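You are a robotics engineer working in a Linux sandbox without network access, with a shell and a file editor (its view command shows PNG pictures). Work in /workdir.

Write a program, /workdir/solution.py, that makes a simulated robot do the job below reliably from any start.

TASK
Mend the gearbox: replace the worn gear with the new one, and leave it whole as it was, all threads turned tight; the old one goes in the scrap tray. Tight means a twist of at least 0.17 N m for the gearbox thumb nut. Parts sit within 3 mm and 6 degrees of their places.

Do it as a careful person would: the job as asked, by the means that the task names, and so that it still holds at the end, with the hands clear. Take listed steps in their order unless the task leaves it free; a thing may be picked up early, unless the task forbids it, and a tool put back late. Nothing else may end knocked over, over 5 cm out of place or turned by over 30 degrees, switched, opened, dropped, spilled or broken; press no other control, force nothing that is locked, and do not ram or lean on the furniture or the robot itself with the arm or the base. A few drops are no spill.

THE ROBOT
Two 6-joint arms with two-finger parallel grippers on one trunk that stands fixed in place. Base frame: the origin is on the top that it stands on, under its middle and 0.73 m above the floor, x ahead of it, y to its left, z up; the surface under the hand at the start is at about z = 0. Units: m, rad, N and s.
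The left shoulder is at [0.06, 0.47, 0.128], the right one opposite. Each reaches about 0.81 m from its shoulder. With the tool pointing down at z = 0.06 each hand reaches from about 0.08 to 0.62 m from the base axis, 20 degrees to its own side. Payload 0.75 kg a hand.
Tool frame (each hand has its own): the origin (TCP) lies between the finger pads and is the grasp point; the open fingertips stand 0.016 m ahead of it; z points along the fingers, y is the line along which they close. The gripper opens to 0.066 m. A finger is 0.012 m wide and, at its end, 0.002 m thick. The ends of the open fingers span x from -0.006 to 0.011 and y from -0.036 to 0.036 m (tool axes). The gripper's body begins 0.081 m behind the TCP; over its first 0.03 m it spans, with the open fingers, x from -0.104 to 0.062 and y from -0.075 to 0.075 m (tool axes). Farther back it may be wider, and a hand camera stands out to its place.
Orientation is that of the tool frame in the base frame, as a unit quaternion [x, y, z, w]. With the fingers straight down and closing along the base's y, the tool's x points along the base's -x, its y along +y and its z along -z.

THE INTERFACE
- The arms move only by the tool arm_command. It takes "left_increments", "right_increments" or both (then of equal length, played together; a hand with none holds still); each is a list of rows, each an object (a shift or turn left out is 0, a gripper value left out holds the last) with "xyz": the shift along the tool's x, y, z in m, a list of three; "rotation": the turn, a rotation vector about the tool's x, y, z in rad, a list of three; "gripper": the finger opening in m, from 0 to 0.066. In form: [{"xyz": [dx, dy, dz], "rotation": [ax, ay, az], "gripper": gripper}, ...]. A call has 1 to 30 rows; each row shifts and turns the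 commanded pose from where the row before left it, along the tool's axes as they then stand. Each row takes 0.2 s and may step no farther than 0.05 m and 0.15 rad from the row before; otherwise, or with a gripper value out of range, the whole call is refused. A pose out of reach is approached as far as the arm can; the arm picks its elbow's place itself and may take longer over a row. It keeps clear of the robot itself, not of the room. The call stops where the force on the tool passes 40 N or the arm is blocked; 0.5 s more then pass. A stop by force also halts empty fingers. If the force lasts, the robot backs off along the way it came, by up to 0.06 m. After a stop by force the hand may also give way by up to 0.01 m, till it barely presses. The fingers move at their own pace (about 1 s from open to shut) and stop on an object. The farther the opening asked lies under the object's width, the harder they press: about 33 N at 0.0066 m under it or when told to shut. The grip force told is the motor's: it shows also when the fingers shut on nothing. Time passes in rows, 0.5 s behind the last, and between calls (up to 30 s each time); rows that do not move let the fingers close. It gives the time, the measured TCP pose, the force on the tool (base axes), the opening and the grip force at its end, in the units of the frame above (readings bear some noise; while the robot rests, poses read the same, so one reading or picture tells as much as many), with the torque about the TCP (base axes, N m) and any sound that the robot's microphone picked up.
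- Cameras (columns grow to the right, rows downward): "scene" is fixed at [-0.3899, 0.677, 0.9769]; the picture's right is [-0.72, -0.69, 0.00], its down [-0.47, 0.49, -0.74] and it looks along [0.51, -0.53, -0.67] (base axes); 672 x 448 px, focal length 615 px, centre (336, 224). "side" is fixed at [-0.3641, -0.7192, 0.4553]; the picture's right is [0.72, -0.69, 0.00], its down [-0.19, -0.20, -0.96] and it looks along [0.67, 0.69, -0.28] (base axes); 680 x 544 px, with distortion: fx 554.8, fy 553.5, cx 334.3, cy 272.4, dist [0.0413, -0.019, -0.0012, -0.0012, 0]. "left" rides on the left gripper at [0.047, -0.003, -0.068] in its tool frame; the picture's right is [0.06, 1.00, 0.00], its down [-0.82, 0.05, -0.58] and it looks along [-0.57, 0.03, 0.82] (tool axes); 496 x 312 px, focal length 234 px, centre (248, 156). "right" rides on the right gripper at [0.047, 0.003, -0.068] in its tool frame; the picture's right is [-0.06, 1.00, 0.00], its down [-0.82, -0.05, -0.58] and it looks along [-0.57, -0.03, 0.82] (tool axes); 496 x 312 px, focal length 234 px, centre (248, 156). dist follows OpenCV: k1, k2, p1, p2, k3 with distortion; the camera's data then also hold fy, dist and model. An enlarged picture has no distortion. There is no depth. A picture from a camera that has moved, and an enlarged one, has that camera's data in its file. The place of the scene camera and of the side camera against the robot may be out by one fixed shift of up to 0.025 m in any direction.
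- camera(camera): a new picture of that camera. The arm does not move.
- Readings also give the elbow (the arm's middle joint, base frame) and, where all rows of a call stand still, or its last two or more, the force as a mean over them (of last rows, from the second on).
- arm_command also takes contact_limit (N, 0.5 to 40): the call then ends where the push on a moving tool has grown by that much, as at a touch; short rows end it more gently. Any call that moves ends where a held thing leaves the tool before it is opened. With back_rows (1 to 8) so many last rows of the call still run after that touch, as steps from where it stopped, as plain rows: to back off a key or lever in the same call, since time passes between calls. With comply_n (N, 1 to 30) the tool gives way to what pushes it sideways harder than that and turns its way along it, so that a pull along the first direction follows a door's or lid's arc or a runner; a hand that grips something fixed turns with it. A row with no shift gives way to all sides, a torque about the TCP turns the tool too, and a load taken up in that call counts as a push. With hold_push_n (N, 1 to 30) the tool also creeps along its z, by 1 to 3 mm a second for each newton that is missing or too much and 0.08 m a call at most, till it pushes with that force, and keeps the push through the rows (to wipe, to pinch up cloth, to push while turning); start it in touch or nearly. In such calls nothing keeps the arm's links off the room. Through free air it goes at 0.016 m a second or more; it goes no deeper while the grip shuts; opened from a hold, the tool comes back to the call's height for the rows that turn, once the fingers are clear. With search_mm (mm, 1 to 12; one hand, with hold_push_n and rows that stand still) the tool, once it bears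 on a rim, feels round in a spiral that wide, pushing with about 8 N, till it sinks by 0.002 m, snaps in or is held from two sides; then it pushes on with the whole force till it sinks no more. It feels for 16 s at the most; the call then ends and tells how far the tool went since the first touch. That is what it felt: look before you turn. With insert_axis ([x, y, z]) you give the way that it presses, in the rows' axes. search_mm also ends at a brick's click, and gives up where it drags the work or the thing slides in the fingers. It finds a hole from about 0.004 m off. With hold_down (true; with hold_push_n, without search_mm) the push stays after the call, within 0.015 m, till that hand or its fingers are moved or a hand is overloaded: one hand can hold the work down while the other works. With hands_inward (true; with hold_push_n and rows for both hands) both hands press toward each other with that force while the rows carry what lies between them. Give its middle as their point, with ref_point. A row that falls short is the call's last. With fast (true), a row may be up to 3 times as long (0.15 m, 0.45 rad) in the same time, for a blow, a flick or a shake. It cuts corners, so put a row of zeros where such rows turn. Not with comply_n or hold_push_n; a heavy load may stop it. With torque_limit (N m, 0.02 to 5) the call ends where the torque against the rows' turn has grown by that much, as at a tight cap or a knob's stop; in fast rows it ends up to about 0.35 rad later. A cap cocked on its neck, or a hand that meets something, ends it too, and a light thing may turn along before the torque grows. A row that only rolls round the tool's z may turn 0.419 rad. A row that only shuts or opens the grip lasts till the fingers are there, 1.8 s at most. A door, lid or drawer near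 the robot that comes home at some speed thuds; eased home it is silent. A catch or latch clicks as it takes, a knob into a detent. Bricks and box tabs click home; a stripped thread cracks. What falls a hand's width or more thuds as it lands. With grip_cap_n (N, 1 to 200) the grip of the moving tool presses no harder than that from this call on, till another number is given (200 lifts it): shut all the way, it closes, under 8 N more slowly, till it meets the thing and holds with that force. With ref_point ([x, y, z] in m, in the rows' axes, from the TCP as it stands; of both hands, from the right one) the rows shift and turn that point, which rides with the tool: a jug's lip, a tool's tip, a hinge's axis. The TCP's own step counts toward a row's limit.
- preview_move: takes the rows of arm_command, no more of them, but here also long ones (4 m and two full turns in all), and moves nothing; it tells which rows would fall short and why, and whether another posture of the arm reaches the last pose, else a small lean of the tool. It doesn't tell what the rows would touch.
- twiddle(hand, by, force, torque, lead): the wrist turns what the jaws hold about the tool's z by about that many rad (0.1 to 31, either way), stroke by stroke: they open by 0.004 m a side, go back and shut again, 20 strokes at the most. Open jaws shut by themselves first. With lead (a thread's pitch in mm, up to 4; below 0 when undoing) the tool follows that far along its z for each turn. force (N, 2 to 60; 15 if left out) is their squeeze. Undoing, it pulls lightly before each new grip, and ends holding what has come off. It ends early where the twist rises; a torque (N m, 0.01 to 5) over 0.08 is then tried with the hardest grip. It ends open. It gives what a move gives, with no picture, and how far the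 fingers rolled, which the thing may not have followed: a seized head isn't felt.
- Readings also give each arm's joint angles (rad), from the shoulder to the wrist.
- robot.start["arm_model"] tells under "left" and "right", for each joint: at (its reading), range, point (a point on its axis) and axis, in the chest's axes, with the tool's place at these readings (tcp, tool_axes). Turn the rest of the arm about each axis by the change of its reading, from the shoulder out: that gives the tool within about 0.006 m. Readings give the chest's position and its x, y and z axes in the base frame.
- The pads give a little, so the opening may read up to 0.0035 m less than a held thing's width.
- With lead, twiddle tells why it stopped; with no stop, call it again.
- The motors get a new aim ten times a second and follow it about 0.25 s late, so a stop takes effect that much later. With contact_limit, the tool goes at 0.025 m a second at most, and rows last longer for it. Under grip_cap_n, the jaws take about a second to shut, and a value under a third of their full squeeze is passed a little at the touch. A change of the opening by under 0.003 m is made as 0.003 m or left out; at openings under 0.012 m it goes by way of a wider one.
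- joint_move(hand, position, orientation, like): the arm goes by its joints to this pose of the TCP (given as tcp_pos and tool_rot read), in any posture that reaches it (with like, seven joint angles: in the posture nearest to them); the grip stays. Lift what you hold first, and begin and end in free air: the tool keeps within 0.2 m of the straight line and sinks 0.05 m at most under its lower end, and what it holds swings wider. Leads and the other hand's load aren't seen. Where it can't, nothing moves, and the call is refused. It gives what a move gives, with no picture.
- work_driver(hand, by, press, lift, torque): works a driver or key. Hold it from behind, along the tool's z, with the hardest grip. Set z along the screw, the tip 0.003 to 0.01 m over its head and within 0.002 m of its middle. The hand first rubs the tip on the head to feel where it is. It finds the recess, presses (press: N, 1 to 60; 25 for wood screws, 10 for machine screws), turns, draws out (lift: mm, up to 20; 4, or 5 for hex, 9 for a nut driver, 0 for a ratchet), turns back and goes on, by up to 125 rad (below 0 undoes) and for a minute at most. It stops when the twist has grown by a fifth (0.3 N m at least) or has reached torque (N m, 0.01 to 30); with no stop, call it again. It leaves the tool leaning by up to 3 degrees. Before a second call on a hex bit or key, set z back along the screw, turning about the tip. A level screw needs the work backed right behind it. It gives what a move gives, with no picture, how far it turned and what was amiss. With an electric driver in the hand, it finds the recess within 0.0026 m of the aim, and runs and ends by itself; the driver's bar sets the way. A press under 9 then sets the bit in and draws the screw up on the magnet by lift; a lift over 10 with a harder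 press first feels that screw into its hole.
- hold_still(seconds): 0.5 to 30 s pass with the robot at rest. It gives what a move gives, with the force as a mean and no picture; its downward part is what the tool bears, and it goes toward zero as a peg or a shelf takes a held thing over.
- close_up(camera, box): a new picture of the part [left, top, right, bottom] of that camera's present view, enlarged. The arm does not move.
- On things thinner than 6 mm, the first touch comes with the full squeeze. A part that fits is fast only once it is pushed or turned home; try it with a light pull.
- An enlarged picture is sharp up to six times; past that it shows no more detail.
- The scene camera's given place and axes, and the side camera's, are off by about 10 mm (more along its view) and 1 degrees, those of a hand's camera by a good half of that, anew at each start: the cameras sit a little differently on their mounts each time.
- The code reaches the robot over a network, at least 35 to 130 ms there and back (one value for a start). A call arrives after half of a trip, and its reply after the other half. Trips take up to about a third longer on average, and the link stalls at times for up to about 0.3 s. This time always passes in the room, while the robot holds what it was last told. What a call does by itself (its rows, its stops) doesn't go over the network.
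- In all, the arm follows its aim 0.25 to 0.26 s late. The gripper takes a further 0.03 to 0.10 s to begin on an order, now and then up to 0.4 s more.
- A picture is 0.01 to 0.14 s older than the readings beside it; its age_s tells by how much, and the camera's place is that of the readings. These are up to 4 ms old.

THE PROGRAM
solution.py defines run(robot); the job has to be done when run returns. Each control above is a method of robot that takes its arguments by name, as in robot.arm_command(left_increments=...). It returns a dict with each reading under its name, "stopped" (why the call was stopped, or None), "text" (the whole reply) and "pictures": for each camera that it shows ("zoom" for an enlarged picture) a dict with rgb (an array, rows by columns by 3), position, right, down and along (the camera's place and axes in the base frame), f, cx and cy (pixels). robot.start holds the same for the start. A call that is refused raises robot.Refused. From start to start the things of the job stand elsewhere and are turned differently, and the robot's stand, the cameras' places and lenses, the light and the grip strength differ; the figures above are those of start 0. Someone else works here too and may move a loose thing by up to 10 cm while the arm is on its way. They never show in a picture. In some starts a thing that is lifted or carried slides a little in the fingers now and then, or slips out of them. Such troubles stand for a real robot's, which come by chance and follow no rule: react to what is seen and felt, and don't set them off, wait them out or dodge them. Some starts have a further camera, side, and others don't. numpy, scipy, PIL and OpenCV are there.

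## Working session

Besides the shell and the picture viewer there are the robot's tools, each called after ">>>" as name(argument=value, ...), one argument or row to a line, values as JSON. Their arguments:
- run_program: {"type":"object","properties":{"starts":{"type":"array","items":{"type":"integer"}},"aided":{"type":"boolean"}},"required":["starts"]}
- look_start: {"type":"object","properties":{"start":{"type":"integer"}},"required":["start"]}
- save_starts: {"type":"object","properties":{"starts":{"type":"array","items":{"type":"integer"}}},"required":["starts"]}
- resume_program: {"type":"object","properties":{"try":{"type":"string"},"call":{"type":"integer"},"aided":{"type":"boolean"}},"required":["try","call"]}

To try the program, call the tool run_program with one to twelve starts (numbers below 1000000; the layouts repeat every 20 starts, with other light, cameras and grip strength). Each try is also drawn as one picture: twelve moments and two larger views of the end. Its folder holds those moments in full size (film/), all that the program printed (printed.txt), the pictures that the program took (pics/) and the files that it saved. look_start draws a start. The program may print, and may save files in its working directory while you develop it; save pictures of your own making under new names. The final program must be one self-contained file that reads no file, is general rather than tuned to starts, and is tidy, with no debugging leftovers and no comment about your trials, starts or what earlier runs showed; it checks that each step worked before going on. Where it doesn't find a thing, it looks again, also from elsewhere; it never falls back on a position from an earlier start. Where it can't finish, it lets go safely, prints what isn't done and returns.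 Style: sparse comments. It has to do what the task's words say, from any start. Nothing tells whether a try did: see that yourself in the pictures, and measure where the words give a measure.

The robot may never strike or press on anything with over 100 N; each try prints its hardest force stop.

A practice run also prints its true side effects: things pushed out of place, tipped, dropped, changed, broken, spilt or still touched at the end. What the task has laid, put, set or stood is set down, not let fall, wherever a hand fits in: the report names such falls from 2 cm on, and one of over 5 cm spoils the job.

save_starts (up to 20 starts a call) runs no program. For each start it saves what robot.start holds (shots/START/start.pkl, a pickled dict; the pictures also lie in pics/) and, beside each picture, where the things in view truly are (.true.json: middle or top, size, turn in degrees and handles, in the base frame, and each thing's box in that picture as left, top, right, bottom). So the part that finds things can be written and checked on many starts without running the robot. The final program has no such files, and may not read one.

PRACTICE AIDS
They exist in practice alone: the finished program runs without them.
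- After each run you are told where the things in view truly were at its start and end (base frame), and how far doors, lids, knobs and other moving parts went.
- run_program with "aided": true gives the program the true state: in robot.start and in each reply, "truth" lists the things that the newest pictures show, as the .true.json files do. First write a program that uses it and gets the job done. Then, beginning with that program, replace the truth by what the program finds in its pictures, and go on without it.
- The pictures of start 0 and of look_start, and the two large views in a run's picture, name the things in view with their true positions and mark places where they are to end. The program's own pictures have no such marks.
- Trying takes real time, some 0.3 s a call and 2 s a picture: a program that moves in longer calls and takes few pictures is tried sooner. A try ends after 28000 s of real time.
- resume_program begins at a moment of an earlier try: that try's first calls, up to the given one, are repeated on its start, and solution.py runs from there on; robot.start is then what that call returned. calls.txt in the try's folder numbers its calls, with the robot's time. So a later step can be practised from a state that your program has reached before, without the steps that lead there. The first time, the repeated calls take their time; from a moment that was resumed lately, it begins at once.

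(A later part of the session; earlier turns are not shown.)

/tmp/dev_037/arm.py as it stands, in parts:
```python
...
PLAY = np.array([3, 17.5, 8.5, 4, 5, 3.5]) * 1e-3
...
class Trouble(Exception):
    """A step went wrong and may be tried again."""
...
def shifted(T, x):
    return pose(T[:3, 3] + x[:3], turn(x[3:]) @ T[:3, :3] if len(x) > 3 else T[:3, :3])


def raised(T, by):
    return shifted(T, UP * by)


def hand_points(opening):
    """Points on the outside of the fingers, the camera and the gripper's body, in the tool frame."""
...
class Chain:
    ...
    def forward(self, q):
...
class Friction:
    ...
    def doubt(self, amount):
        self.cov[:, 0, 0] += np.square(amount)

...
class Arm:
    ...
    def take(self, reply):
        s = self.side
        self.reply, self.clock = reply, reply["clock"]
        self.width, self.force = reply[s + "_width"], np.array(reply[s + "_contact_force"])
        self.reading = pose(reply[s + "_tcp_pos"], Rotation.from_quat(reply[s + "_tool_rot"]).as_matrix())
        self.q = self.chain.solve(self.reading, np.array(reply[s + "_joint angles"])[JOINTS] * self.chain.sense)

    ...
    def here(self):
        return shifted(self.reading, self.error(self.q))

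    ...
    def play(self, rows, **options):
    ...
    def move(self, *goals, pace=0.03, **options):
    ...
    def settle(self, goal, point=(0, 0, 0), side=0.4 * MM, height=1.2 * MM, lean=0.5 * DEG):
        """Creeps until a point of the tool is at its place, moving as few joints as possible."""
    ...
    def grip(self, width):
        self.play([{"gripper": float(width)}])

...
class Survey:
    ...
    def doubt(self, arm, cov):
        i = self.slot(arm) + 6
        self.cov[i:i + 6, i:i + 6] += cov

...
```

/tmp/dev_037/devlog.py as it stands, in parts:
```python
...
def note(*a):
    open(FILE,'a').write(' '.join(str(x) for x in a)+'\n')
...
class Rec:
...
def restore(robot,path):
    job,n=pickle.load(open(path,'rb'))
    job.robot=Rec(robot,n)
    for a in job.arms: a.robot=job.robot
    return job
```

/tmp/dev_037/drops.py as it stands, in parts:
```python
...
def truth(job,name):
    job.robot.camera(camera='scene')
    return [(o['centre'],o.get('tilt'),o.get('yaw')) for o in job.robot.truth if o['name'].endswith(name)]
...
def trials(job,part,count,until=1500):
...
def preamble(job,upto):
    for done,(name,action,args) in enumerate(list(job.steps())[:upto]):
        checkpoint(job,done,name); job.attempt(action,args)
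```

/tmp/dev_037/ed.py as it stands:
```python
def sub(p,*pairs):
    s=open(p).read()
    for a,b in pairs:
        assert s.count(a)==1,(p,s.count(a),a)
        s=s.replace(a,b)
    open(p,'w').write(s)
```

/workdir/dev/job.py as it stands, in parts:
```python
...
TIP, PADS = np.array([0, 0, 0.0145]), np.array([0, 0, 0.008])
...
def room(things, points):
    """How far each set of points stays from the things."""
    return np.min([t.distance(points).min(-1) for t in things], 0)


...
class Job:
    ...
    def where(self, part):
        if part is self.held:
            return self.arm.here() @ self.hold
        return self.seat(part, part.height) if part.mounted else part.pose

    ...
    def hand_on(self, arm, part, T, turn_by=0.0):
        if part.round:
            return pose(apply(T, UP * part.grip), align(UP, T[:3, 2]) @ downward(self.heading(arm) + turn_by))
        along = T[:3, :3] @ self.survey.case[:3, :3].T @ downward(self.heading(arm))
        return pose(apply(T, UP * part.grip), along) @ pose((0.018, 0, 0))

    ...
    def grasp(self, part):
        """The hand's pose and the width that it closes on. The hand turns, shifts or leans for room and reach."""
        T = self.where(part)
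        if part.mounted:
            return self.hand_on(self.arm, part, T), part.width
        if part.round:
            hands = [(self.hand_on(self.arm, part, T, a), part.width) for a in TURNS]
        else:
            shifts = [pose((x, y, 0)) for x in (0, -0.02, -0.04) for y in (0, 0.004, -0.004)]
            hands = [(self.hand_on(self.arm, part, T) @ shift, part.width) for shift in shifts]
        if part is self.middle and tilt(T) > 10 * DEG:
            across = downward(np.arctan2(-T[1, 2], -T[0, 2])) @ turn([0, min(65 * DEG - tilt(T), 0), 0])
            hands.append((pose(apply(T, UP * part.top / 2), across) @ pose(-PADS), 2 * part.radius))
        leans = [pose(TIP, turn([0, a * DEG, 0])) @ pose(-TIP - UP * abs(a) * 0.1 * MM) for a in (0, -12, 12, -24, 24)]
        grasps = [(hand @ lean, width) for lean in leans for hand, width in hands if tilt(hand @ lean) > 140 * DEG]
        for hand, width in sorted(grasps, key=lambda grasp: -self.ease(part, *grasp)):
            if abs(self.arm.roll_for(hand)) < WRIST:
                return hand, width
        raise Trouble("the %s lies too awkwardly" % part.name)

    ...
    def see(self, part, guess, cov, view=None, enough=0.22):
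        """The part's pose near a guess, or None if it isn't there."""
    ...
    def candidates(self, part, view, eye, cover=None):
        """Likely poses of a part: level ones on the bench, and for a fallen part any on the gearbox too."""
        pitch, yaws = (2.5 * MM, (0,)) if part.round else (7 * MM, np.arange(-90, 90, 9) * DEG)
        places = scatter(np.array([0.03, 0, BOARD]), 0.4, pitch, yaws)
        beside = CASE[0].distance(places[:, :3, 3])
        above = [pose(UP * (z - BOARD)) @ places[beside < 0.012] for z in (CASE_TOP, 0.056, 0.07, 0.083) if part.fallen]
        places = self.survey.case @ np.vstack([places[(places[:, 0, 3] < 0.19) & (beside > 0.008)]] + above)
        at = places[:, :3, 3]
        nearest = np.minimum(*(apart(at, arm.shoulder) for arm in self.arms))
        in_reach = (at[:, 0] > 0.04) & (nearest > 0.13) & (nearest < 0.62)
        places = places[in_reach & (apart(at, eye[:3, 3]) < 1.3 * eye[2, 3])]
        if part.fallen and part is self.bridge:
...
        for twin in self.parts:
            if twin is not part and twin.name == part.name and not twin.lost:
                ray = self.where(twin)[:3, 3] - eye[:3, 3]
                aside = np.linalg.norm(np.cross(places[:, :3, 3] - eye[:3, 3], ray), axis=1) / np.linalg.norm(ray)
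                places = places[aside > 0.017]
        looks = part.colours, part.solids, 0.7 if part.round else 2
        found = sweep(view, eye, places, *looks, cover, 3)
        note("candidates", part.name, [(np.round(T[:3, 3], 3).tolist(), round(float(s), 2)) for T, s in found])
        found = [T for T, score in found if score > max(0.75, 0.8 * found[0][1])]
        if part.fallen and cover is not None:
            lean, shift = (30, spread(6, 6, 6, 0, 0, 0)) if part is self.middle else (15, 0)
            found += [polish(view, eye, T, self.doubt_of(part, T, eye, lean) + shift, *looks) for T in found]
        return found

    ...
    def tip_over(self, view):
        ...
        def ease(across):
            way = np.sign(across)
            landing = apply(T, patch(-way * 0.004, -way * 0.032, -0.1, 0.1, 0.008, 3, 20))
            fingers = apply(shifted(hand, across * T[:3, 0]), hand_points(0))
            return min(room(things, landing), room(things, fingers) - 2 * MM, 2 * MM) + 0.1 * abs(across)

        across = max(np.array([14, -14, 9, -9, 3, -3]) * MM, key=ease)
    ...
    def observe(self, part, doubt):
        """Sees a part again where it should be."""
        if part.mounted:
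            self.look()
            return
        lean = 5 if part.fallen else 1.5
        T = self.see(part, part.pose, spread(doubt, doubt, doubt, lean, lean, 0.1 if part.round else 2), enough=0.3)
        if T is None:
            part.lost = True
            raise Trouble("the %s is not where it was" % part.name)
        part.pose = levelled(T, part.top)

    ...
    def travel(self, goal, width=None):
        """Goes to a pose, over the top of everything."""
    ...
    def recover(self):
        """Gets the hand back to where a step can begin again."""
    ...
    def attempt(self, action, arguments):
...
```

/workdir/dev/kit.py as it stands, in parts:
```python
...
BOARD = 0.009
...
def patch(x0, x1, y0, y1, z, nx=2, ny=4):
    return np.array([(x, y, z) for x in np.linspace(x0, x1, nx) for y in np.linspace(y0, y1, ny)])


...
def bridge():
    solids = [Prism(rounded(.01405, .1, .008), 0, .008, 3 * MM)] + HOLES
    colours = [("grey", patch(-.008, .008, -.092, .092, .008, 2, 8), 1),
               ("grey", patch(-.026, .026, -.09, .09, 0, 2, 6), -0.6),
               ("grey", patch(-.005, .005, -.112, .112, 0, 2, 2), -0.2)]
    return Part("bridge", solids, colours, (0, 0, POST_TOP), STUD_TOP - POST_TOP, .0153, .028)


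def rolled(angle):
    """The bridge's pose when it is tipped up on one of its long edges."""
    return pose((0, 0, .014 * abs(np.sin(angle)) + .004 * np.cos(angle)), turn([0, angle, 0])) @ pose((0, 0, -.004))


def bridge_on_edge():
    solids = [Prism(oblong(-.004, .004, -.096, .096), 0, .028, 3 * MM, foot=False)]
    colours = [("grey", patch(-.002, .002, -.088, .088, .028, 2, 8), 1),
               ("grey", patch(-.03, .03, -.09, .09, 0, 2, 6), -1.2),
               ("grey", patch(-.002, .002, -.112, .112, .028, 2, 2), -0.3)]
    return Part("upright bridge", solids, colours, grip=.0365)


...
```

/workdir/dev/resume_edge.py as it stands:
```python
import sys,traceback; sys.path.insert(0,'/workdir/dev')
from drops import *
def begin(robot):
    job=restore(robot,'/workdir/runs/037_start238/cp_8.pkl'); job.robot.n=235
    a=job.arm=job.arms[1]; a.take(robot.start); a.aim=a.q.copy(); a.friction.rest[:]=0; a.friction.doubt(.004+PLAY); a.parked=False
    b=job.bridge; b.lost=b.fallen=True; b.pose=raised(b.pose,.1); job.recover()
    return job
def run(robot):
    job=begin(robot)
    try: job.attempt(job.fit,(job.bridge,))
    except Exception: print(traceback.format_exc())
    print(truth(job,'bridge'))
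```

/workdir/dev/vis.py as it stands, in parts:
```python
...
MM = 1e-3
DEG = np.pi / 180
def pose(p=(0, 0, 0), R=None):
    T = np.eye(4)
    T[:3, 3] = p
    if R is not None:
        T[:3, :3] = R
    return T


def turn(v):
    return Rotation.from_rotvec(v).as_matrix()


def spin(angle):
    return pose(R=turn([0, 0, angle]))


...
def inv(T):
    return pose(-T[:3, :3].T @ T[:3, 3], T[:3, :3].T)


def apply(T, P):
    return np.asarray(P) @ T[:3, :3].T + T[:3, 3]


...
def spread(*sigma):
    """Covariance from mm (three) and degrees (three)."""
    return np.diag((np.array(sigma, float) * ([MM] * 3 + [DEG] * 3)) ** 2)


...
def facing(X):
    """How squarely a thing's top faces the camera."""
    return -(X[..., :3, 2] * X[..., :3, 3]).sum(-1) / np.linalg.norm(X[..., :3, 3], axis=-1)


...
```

>>> resume_program(
  try="037_start238",
  call=235,
  aided=true,
)

```text
start 238: the program ran to its end; ended at 472 s after 27 calls; force stops 0; side effects: none; picture: runs/038_start238/film.png
truly, at the start (base frame, m): output gear middle [0.225, -0.101, 0.048], turned -90.0 degrees; new gear middle [0.262, -0.282, 0.019], turned 27.0 degrees; middle gear middle [0.225, -0.065, 0.058], turned -90.0 degrees; bearing bridge middle [0.225, -0.065, 0.077], turned -90.0 degrees; gearbox thumb nut middle [0.225, 0.023, 0.089], turned -90.0 degrees; gearbox thumb nut middle [0.225, -0.153, 0.089], turned -90.0 degrees; worn gear middle [0.225, -0.029, 0.053], turned -90.0 degrees; scrap top [0.225, 0.113, 0.013], turned -90.0 degrees; scrap tray middle [0.225, 0.113, 0.02], turned -90.0 degrees; gearbox case middle [0.25, -0.065, 0.049], turned -90.0 degrees; gearbox leaflet middle [0.531, -0.068, 0.133], turned -89.0 degrees; gearbox board middle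 [0.26, -0.065, 0.005], turned -90.0 degrees; dust cloth middle [0.401, 0.324, 0.001], its own corners [[0.268, 0.46, 0.002], [0.264, 0.2, 0.001], [0.527, 0.193, 0.001], [0.53, 0.453, 0.002]], 100% lying open
truly, at the end (base frame, m): output gear middle [0.225, -0.099, 0.048], turned -90.0 degrees; new gear middle [0.225, -0.027, 0.053], turned 27.0 degrees; middle gear middle [0.225, -0.064, 0.058], turned -90.0 degrees; bearing bridge middle [0.313, -0.153, 0.013], turned -86.0 degrees; gearbox thumb nut middle [0.334, 0.057, 0.018], turned -115.0 degrees; gearbox thumb nut middle [0.184, -0.231, 0.018], turned -72.0 degrees; worn gear middle [0.226, 0.111, 0.023], turned -90.0 degrees; scrap top [0.225, 0.114, 0.013], turned -90.0 degrees; gearbox case middle [0.25, -0.063, 0.049], turned -90.0 degrees; gearbox board middle [0.26, -0.063, 0.005], turned -90.0 degrees; dust cloth middle [0.401, 0.324, 0.001], its own corners [[0.268, 0.46, 0.002], [0.264, 0.2, 0.001], [0.527, 0.193, 0.001], [0.53, 0.453, 0.002]], 100% lying open; scrap tray middle [0.225, 0.114, 0.02], turned -90.0 degrees; gearbox leaflet middle [0.531, -0.068, 0.133], turned -89.0 degrees
Trying again: the bridge stood on its edge
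Trying again: the bridge lies too awkwardly
Trying again: the bridge lies too awkwardly
Trying again: the bridge lies too awkwardly
Trying again: the bridge lies too awkwardly
Trying again: the bridge lies too awkwardly
Trying again: the bridge lies too awkwardly
Traceback (most recent call last):
  File "/workdir/dev/resume_edge.py", line 10, in run
    try: job.attempt(job.fit,(job.bridge,))
         ~~~~~~~~~~~^^^^^^^^^^^^^^^^^^^^^^^
  File "/workdir/dev/job.py", line 786, in attempt
    raise LookupError("it went wrong too often")
LookupError: it went wrong too often

[([0.313, -0.153, 0.013], 180, -86.0)]
```

```bash
cd /workdir; cat solution.py; grep -v "settle\|went" runs/038_start238/log.txt | cut -c1-220 | head -60
```

```text
import sys
sys.path.insert(0,'/workdir/dev')
from resume_edge import run
 look 239 r 408.1 0.65 240 surprise [ 0.4 -0.2 -0.4 -0.   0.1 -0.1] at [  0.3 -18.2 137.1] G [221.1 -60.8   0.2] m [1.  0.  0.1 0.2]
 see  239_bridge r 408.1 0.10 21 col 0.25 moved [-36.3  -0.3  -1.9  -0.3  -0.8  -0.3] at [221.3 -24.6  74.7] tilt 0.8 [([0.329, -0.152, 0.023], 90)]
 see  239_bridge r 408.1 0.10 21 col 0.25 moved [-36.1  -0.1  -1.6  -0.7   1.9  -0.1] at [221.2 -24.8  79.4] tilt 2.0 [([0.329, -0.152, 0.023], 90)]
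 see  239_bridge r 408.1 0.10 20 col 0.25 moved [-36.5   1.    0.3   0.6   3.6   0.3] at [220.  -24.4  82.5] tilt 3.7 [([0.329, -0.152, 0.023], 90)]
 see  239_bridge r 408.1 0.12 24 col 0.17 moved [-36.2   1.1   2.1   0.3   5.3   0.1] at [219.9 -24.8  85.7] tilt 5.3 [([0.329, -0.152, 0.023], 90)]
candidates bridge [([0.236, 0.183, 0.009], 0.88), ([0.155, -0.055, 0.019], 0.86), ([0.103, 0.043, 0.009], 0.86)]
 look 242 r 418.7 0.76 136 surprise [-0.4 -0.8 -0.6 -0.1  0.4 -0.1] at [  38.4 -163.9  181.8] G [221.1 -60.9   0.1] m [1.  0.  0.1 0.2]
candidates bridge [([0.328, -0.145, 0.009], 0.95), ([0.093, -0.048, 0.019], 0.9), ([0.093, -0.027, 0.019], 0.87)]
 see  242_bridge r 418.7 0.41 110 col 0.99 moved [ -3.   -7.6  16.2 -12.2   9.4   3.8] at [ 335.4 -147.9   -7.3] tilt 15.4 [([0.329, -0.152, 0.023], 90)]
HOLES 10 60
 see  242_bridge r 418.7 0.36 52 col 0.69 moved [ 0.8 -3.1 -1.3 -0.8 -0.9  0.6] at [ 95.4 -51.   20.1] tilt 45.0 [([0.329, -0.152, 0.023], 90)]
 see  242_bridge r 418.7 0.36 50 col 0.75 moved [ 25.7 -23.   -0.4  -0.6  -0.9   0.5] at [ 94.9 -62.   19. ] tilt 44.9 [([0.329, -0.152, 0.023], 90)]
 see  242_bridge r 418.7 0.41 111 col 0.99 moved [ 1.1 -0.5  0.7 -2.2  2.8 -0.4] at [ 327.7 -148.9    7.9] tilt 20.7 [([0.329, -0.152, 0.023], 90)]
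HOLES 12 60
 see  242_bridge r 418.7 0.27 54 col 0.94 moved [ 1.  -2.5 -1.9 -0.7 -1.   1. ] at [ 80.  -39.7 -12.6] tilt 52.4 [([0.329, -0.152, 0.023], 90)]
 see  242_bridge r 418.7 0.30 53 col 0.81 moved [ 1.6 -2.  -0.1 -2.1 -0.9  1.1] at [ 96.2 -47.4  20.8] tilt 70.7 [([0.329, -0.152, 0.023], 90)]
candidates upright bridge [([0.321, -0.146, 0.009], 1.25), ([0.328, -0.166, 0.009], 1.08), ([0.321, -0.125, 0.009], 1.02)]
 see  242_upright r 418.7 0.79 127 col 1.00 moved [ 3.6 -8.3 -3.3  0.6 -0.1 -3.7] at [ 324.8 -153.6   12.2] tilt 0.6 []
 see  244_upright r 432.6 0.91 107 col 0.75 moved [ 4.1 -1.3 -2.   0.1  0.3  0. ] at [ 326.4 -157.6   14.2] tilt 0.8 []
TIP OVER [ 0.326 -0.158  0.009] 0.014 0.0034000000000000002
TROUBLE 443.2 the bridge stood on its edge
 look 253 r 449.7 0.63 232 surprise [ 0.1  0.3  0.4  0.1 -0.2 -0. ] at [  1.  -16.7 137. ] G [221.3 -60.9   0.2] m [1.  0.  0.1 0.2]
 see  253_bridge r 449.7 0.11 21 col 0.25 moved [-36.1   0.6  -1.2   0.5  -1.2  -0.5] at [220.7 -24.8  74.1] tilt 1.3 [([0.313, -0.153, 0.013], 180)]
 see  253_bridge r 449.7 0.12 25 col 0.25 moved [-36.7   0.2  -1.7  -0.1   2.2  -1.3] at [221.1 -24.3  79.7] tilt 2.2 [([0.313, -0.153, 0.013], 180)]
 see  253_bridge r 449.7 0.12 24 col 0.25 moved [-36.3   0.3   2.9   0.    2.3  -1.2] at [221.1 -24.6  80.1] tilt 2.3 [([0.313, -0.153, 0.013], 180)]
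 see  253_bridge r 449.7 0.12 19 col 0.19 moved [-0.8 -0.3 -1.2 -0.2  4.9 -1.2] at [221.7 -60.2  89.2] tilt 5.0 [([0.313, -0.153, 0.013], 180)]
candidates bridge [([0.232, -0.048, 0.093], 1.05), ([0.258, -0.09, 0.056], 0.97), ([0.232, -0.076, 0.093], 0.97)]
 look 256 r 460.3 0.57 324 surprise [ 1.1  0.3  1.1 -0.2 -0.  -0.1] at [-31.4 -89.2 179.6] G [221.4 -60.9   0.3] m [1.  0.  0.1 0.2]
candidates bridge [([0.309, -0.153, 0.019], 1.07), ([0.272, -0.132, 0.07], 0.92), ([0.31, -0.174, 0.019], 0.85)]
 see  256_bridge r 460.3 0.62 141 col 1.00 moved [-12.8 -21.9  40.5  -6.4   2.1  -4.4] at [ 334.7 -149.1  -21.5] tilt 38.3 [([0.313, -0.153, 0.013], 180)]
HOLES 10 48
 see  256_bridge r 460.3 0.38 100 col 0.55 moved [-27.7  24.2 -10.1  16.6 -11.5  -1. ] at [259.6 -97.1  80. ] tilt 20.2 [([0.313, -0.153, 0.013], 180)]
 see  256_bridge r 460.3 0.57 132 col 1.00 moved [-1.6 -3.9  6.6  0.3  0.6  0.4] at [ 319.7 -150.4    8.3] tilt 60.7 [([0.313, -0.153, 0.013], 180)]
HOLES 26 50
TROUBLE 460.3 the bridge lies too awkwardly
TROUBLE 468.7 the bridge lies too awkwardly
TROUBLE 469.5 the bridge lies too awkwardly
TROUBLE 470.3 the bridge lies too awkwardly
TROUBLE 471.1 the bridge lies too awkwardly
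TROUBLE 471.9 the bridge lies too awkwardly
```

```bash
cd /workdir; python3 - <<'E'
import sys; sys.path.insert(0,'dev')
from ed import sub
sub('dev/job.py',
("""        if part.fallen and part is self.bridge:
            places = np.vstack([places @ rolled(a * DEG) for a in (0, -45, 45)])
            places = places[facing(inv(eye) @ places) > 0.45]
""",""),
("""        raise Trouble("the %s lies too awkwardly" % part.name)""","""        part.lost = True
        raise Trouble("the %s lies too awkwardly" % part.name)"""),
("""            landing = apply(T, patch(-way * 0.004, -way * 0.032, -0.1, 0.1, 0.008, 3, 20))
            fingers = apply(shifted(hand, across * T[:3, 0]), hand_points(0))
            return min(room(things, landing), room(things, fingers) - 2 * MM, 2 * MM) + 0.1 * abs(across)
""","""            landing = room(things, apply(T, patch(-way * 0.004, -way * 0.032, -0.1, 0.1, 0.008, 3, 20)))
            fingers = room(things, apply(shifted(hand, across * T[:3, 0]), hand_points(0)))
            return min(landing, fingers - 2 * MM, 2 * MM) + 0.1 * abs(across) + 0.01 * landing
"""))
s=open('dev/kit.py').read()
a=s.index('def rolled'); b=s.index('def bridge_on_edge')
open('dev/kit.py','w').write(s[:a]+s[b:])
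E
cat > dev/resume_edge.py <<'E'
import sys,traceback; sys.path.insert(0,'/workdir/dev')
from drops import *
def begin(robot):
    job=restore(robot,'/workdir/runs/037_start238/cp_8.pkl'); job.robot.n=235
    a=job.arm=job.arms[1]; a.take(robot.start); a.aim=a.q.copy(); a.friction.rest[:]=0; a.friction.doubt(.004+PLAY); a.parked=False
    b=job.bridge; b.lost=b.fallen=True; b.pose=raised(b.pose,.1); job.recover()
    return job
def restand(job,dx,dy,yaw):
    """Moves the standing bridge to a place in the gearbox's frame."""
    e=bridge_on_edge(); a=job.arm; T=pose((.3262,-.153,BOARD))@spin(4*DEG)
    job.travel(raised(job.hand_on(a,e,T),.045),.03)
    T=job.see(e,T,spread(3,5,3,1,1,1.5),enough=.5); T=pose((T[0,3],-.152,BOARD))@spin(np.arctan2(T[1,0],T[0,0]))
    H=raised(job.hand_on(a,e,T),-.002); a.move(H,pace=.01); a.settle(H,PADS,side=.8*MM,lean=1*DEG); a.grip(0); note('RESTAND grip',a.width)
    hold=inv(a.here())@T; G=job.survey.case@pose((dx,dy,BOARD))@spin(yaw*DEG)
    a.move(raised(a.here(),.05),pace=.01); a.move(raised(G,.05)@inv(hold),pace=.015); a.settle(raised(G,.05)@inv(hold),PADS,side=.7*MM); a.move(raised(G,-.002)@inv(hold),pace=.006,free=False)
    a.grip(.014); a.move(raised(a.here(),.06),pace=.008); a.grip(.043)
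    job.bridge.pose=raised(G,.1)@pose((.02,.02,0)); note('RESTOOD',truth(job,'bridge')); print('stands',truth(job,'bridge'))
def trial(robot,place=None):
    job=begin(robot)
    try:
        if place: restand(job,*place)
        job.attempt(job.fit,(job.bridge,))
    except Exception: print(traceback.format_exc()[-300:])
    print(truth(job,'bridge'))
E
printf "import sys\nsys.path.insert(0,'/workdir/dev')\nfrom resume_edge import trial\ndef run(robot): trial(robot)\n" > solution.py; python3 -c "
import sys; sys.path.insert(0,'dev'); import resume_edge"
```

```text
(no output)
```

>>> resume_program(
  try="037_start238",
  call=235,
  aided=true,
)

```text
start 238: the program ran to its end; ended at 489 s after 43 calls; force stops 0; side effects: none; picture: runs/039_start238/film.png
truly, at the start (base frame, m): output gear middle [0.225, -0.101, 0.048], turned -90.0 degrees; new gear middle [0.262, -0.282, 0.019], turned 27.0 degrees; middle gear middle [0.225, -0.065, 0.058], turned -90.0 degrees; bearing bridge middle [0.225, -0.065, 0.077], turned -90.0 degrees; gearbox thumb nut middle [0.225, 0.023, 0.089], turned -90.0 degrees; gearbox thumb nut middle [0.225, -0.153, 0.089], turned -90.0 degrees; worn gear middle [0.225, -0.029, 0.053], turned -90.0 degrees; scrap top [0.225, 0.113, 0.013], turned -90.0 degrees; scrap tray middle [0.225, 0.113, 0.02], turned -90.0 degrees; gearbox case middle [0.25, -0.065, 0.049], turned -90.0 degrees; gearbox leaflet middle [0.531, -0.068, 0.133], turned -89.0 degrees; gearbox board middle [0.26, -0.065, 0.005], turned -90.0 degrees; dust cloth middle [0.401, 0.324, 0.001], its own corners [[0.268, 0.46, 0.002], [0.264, 0.2, 0.001], [0.527, 0.193, 0.001], [0.53, 0.453, 0.002]], 100% lying open
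truly, at the end (base frame, m): output gear middle [0.225, -0.099, 0.048], turned -90.0 degrees; new gear middle [0.225, -0.027, 0.053], turned 27.0 degrees; middle gear middle [0.225, -0.064, 0.058], turned -90.0 degrees; bearing bridge middle [0.225, -0.063, 0.077], turned -90.0 degrees; gearbox thumb nut middle [0.334, 0.057, 0.018], turned -115.0 degrees; gearbox thumb nut middle [0.276, -0.21, 0.018], turned -72.0 degrees; worn gear middle [0.226, 0.111, 0.023], turned -90.0 degrees; scrap top [0.225, 0.114, 0.013], turned -90.0 degrees; gearbox case middle [0.25, -0.063, 0.049], turned -90.0 degrees; gearbox board middle [0.26, -0.063, 0.005], turned -90.0 degrees; scrap tray middle [0.225, 0.114, 0.02], turned -90.0 degrees; dust cloth middle [0.401, 0.324, 0.001], its own corners [[0.268, 0.46, 0.002], [0.264, 0.2, 0.001], [0.527, 0.193, 0.001], [0.53, 0.453, 0.002]], 100% lying open; gearbox leaflet middle [0.531, -0.068, 0.133], turned -89.0 degrees
Trying again: the bridge stood on its edge
[([0.225, -0.063, 0.077], 0, -90.0)]
```

```bash
cd /workdir; printf "import sys\nsys.path.insert(0,'/workdir/dev')\nfrom resume_edge import trial\ndef run(robot): trial(robot,(.0545,-.06,0))\n" > solution.py
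```

```text
(no output)
```

>>> resume_program(
  try="037_start238",
  call=235,
  aided=true,
)

```text
start 238: the program ran to its end; ended at 520 s after 63 calls; force stops 0; side effects: none; picture: runs/040_start238/film.png
truly, at the start (base frame, m): output gear middle [0.225, -0.101, 0.048], turned -90.0 degrees; new gear middle [0.262, -0.282, 0.019], turned 27.0 degrees; middle gear middle [0.225, -0.065, 0.058], turned -90.0 degrees; bearing bridge middle [0.225, -0.065, 0.077], turned -90.0 degrees; gearbox thumb nut middle [0.225, 0.023, 0.089], turned -90.0 degrees; gearbox thumb nut middle [0.225, -0.153, 0.089], turned -90.0 degrees; worn gear middle [0.225, -0.029, 0.053], turned -90.0 degrees; scrap top [0.225, 0.113, 0.013], turned -90.0 degrees; scrap tray middle [0.225, 0.113, 0.02], turned -90.0 degrees; gearbox case middle [0.25, -0.065, 0.049], turned -90.0 degrees; gearbox leaflet middle [0.531, -0.068, 0.133], turned -89.0 degrees; gearbox board middle [0.26, -0.065, 0.005], turned -90.0 degrees; dust cloth middle [0.401, 0.324, 0.001], its own corners [[0.268, 0.46, 0.002], [0.264, 0.2, 0.001], [0.527, 0.193, 0.001], [0.53, 0.453, 0.002]], 100% lying open
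truly, at the end (base frame, m): output gear middle [0.225, -0.099, 0.048], turned -90.0 degrees; new gear middle [0.225, -0.027, 0.053], turned 27.0 degrees; middle gear middle [0.225, -0.064, 0.058], turned -90.0 degrees; bearing bridge middle [0.224, -0.063, 0.077], turned -90.0 degrees; gearbox thumb nut middle [0.334, 0.057, 0.018], turned -115.0 degrees; gearbox thumb nut middle [0.184, -0.231, 0.018], turned -72.0 degrees; worn gear middle [0.226, 0.111, 0.023], turned -90.0 degrees; scrap top [0.225, 0.114, 0.013], turned -90.0 degrees; gearbox case middle [0.25, -0.063, 0.049], turned -90.0 degrees; gearbox board middle [0.26, -0.063, 0.005], turned -90.0 degrees; scrap tray middle [0.225, 0.114, 0.02], turned -90.0 degrees; dust cloth middle [0.401, 0.324, 0.001], its own corners [[0.268, 0.46, 0.002], [0.264, 0.2, 0.001], [0.527, 0.193, 0.001], [0.53, 0.453, 0.002]], 100% lying open; gearbox leaflet middle [0.531, -0.068, 0.133], turned -89.0 degrees
stands [([0.278, -0.12, 0.023], 90, -90.0)]
Trying again: the bridge stood on its edge
[([0.224, -0.063, 0.077], 0, -90.0)]
```

```bash
cd /workdir; cat > dev/drops2.py <<'E'
"""Dev only: lets the bridge fall, rolled by a random angle."""
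import sys,itertools,traceback; sys.path.insert(0,'/workdir/dev')
from drops import *
def rig2(job,seed):
    job.rng=np.random.default_rng(seed); job.armed=None
    follow=Arm.follow
    def dropping(arm,path,width=None,free=True):
        part=job.held
        if job.armed is not None and part is job.armed and len(path)>=6 and free and arm.width<.035:
            high=[i for i,q in enumerate(path) if arm.chain.forward(q)[0][2,3]>.115]
            if high:
                job.armed=None; k=high[int(job.rng.uniform()*len(high))]
                follow(arm,path[:k+1])
                roll=job.rng.uniform(20,58)*job.rng.choice([-1,1])
                try: arm.move(raised(arm.here(),.006)@pose(PADS,turn([roll*DEG,0,0]))@pose(-PADS))
                except Trouble as t:
                    if 'left the tool' in str(t): raise
                    roll=0
                at=(inv(job.survey.case)@job.where(part))[:3,3]
                arm.grip(.05); arm.play([{}]*3); arm.move(raised(arm.here(),.01)@pose(PADS,turn([-roll*DEG,0,0]))@pose(-PADS)); arm.grip(0)
                note('DROP',part.name,arm.clock,np.round(at*1e3),'roll %.0f'%roll,'G',np.round(job.survey.case[:2,3],3),truth(job,part.name))
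                raise Trouble('dropped on purpose')
        follow(arm,path,width,free)
    Arm.follow=dropping
    look=Job.lookouts
    Job.lookouts=lambda s,h,m:itertools.islice(look(s,h,m),18)
def run(robot):
    import builtins; JM=sys.modules['job']; JM.print=lambda *a:None
    job=Job(Rec(robot)); seed=int(abs(robot.start['left_contact_force'][0]*1e3+robot.start['pictures']['scene']['rgb'].sum()))
    preamble(job,3); rig2(job,seed); trials(job,job.bridge,20,until=1100)
E
printf "import sys\nsys.path.insert(0,'/workdir/dev')\nfrom drops2 import run\n" > solution.py; python3 -c "
import sys; sys.path.insert(0,'dev'); import drops2"; df -h /workdir | tail -1
```

```text
/dev/vda        252G   31G   51G  39% /
```

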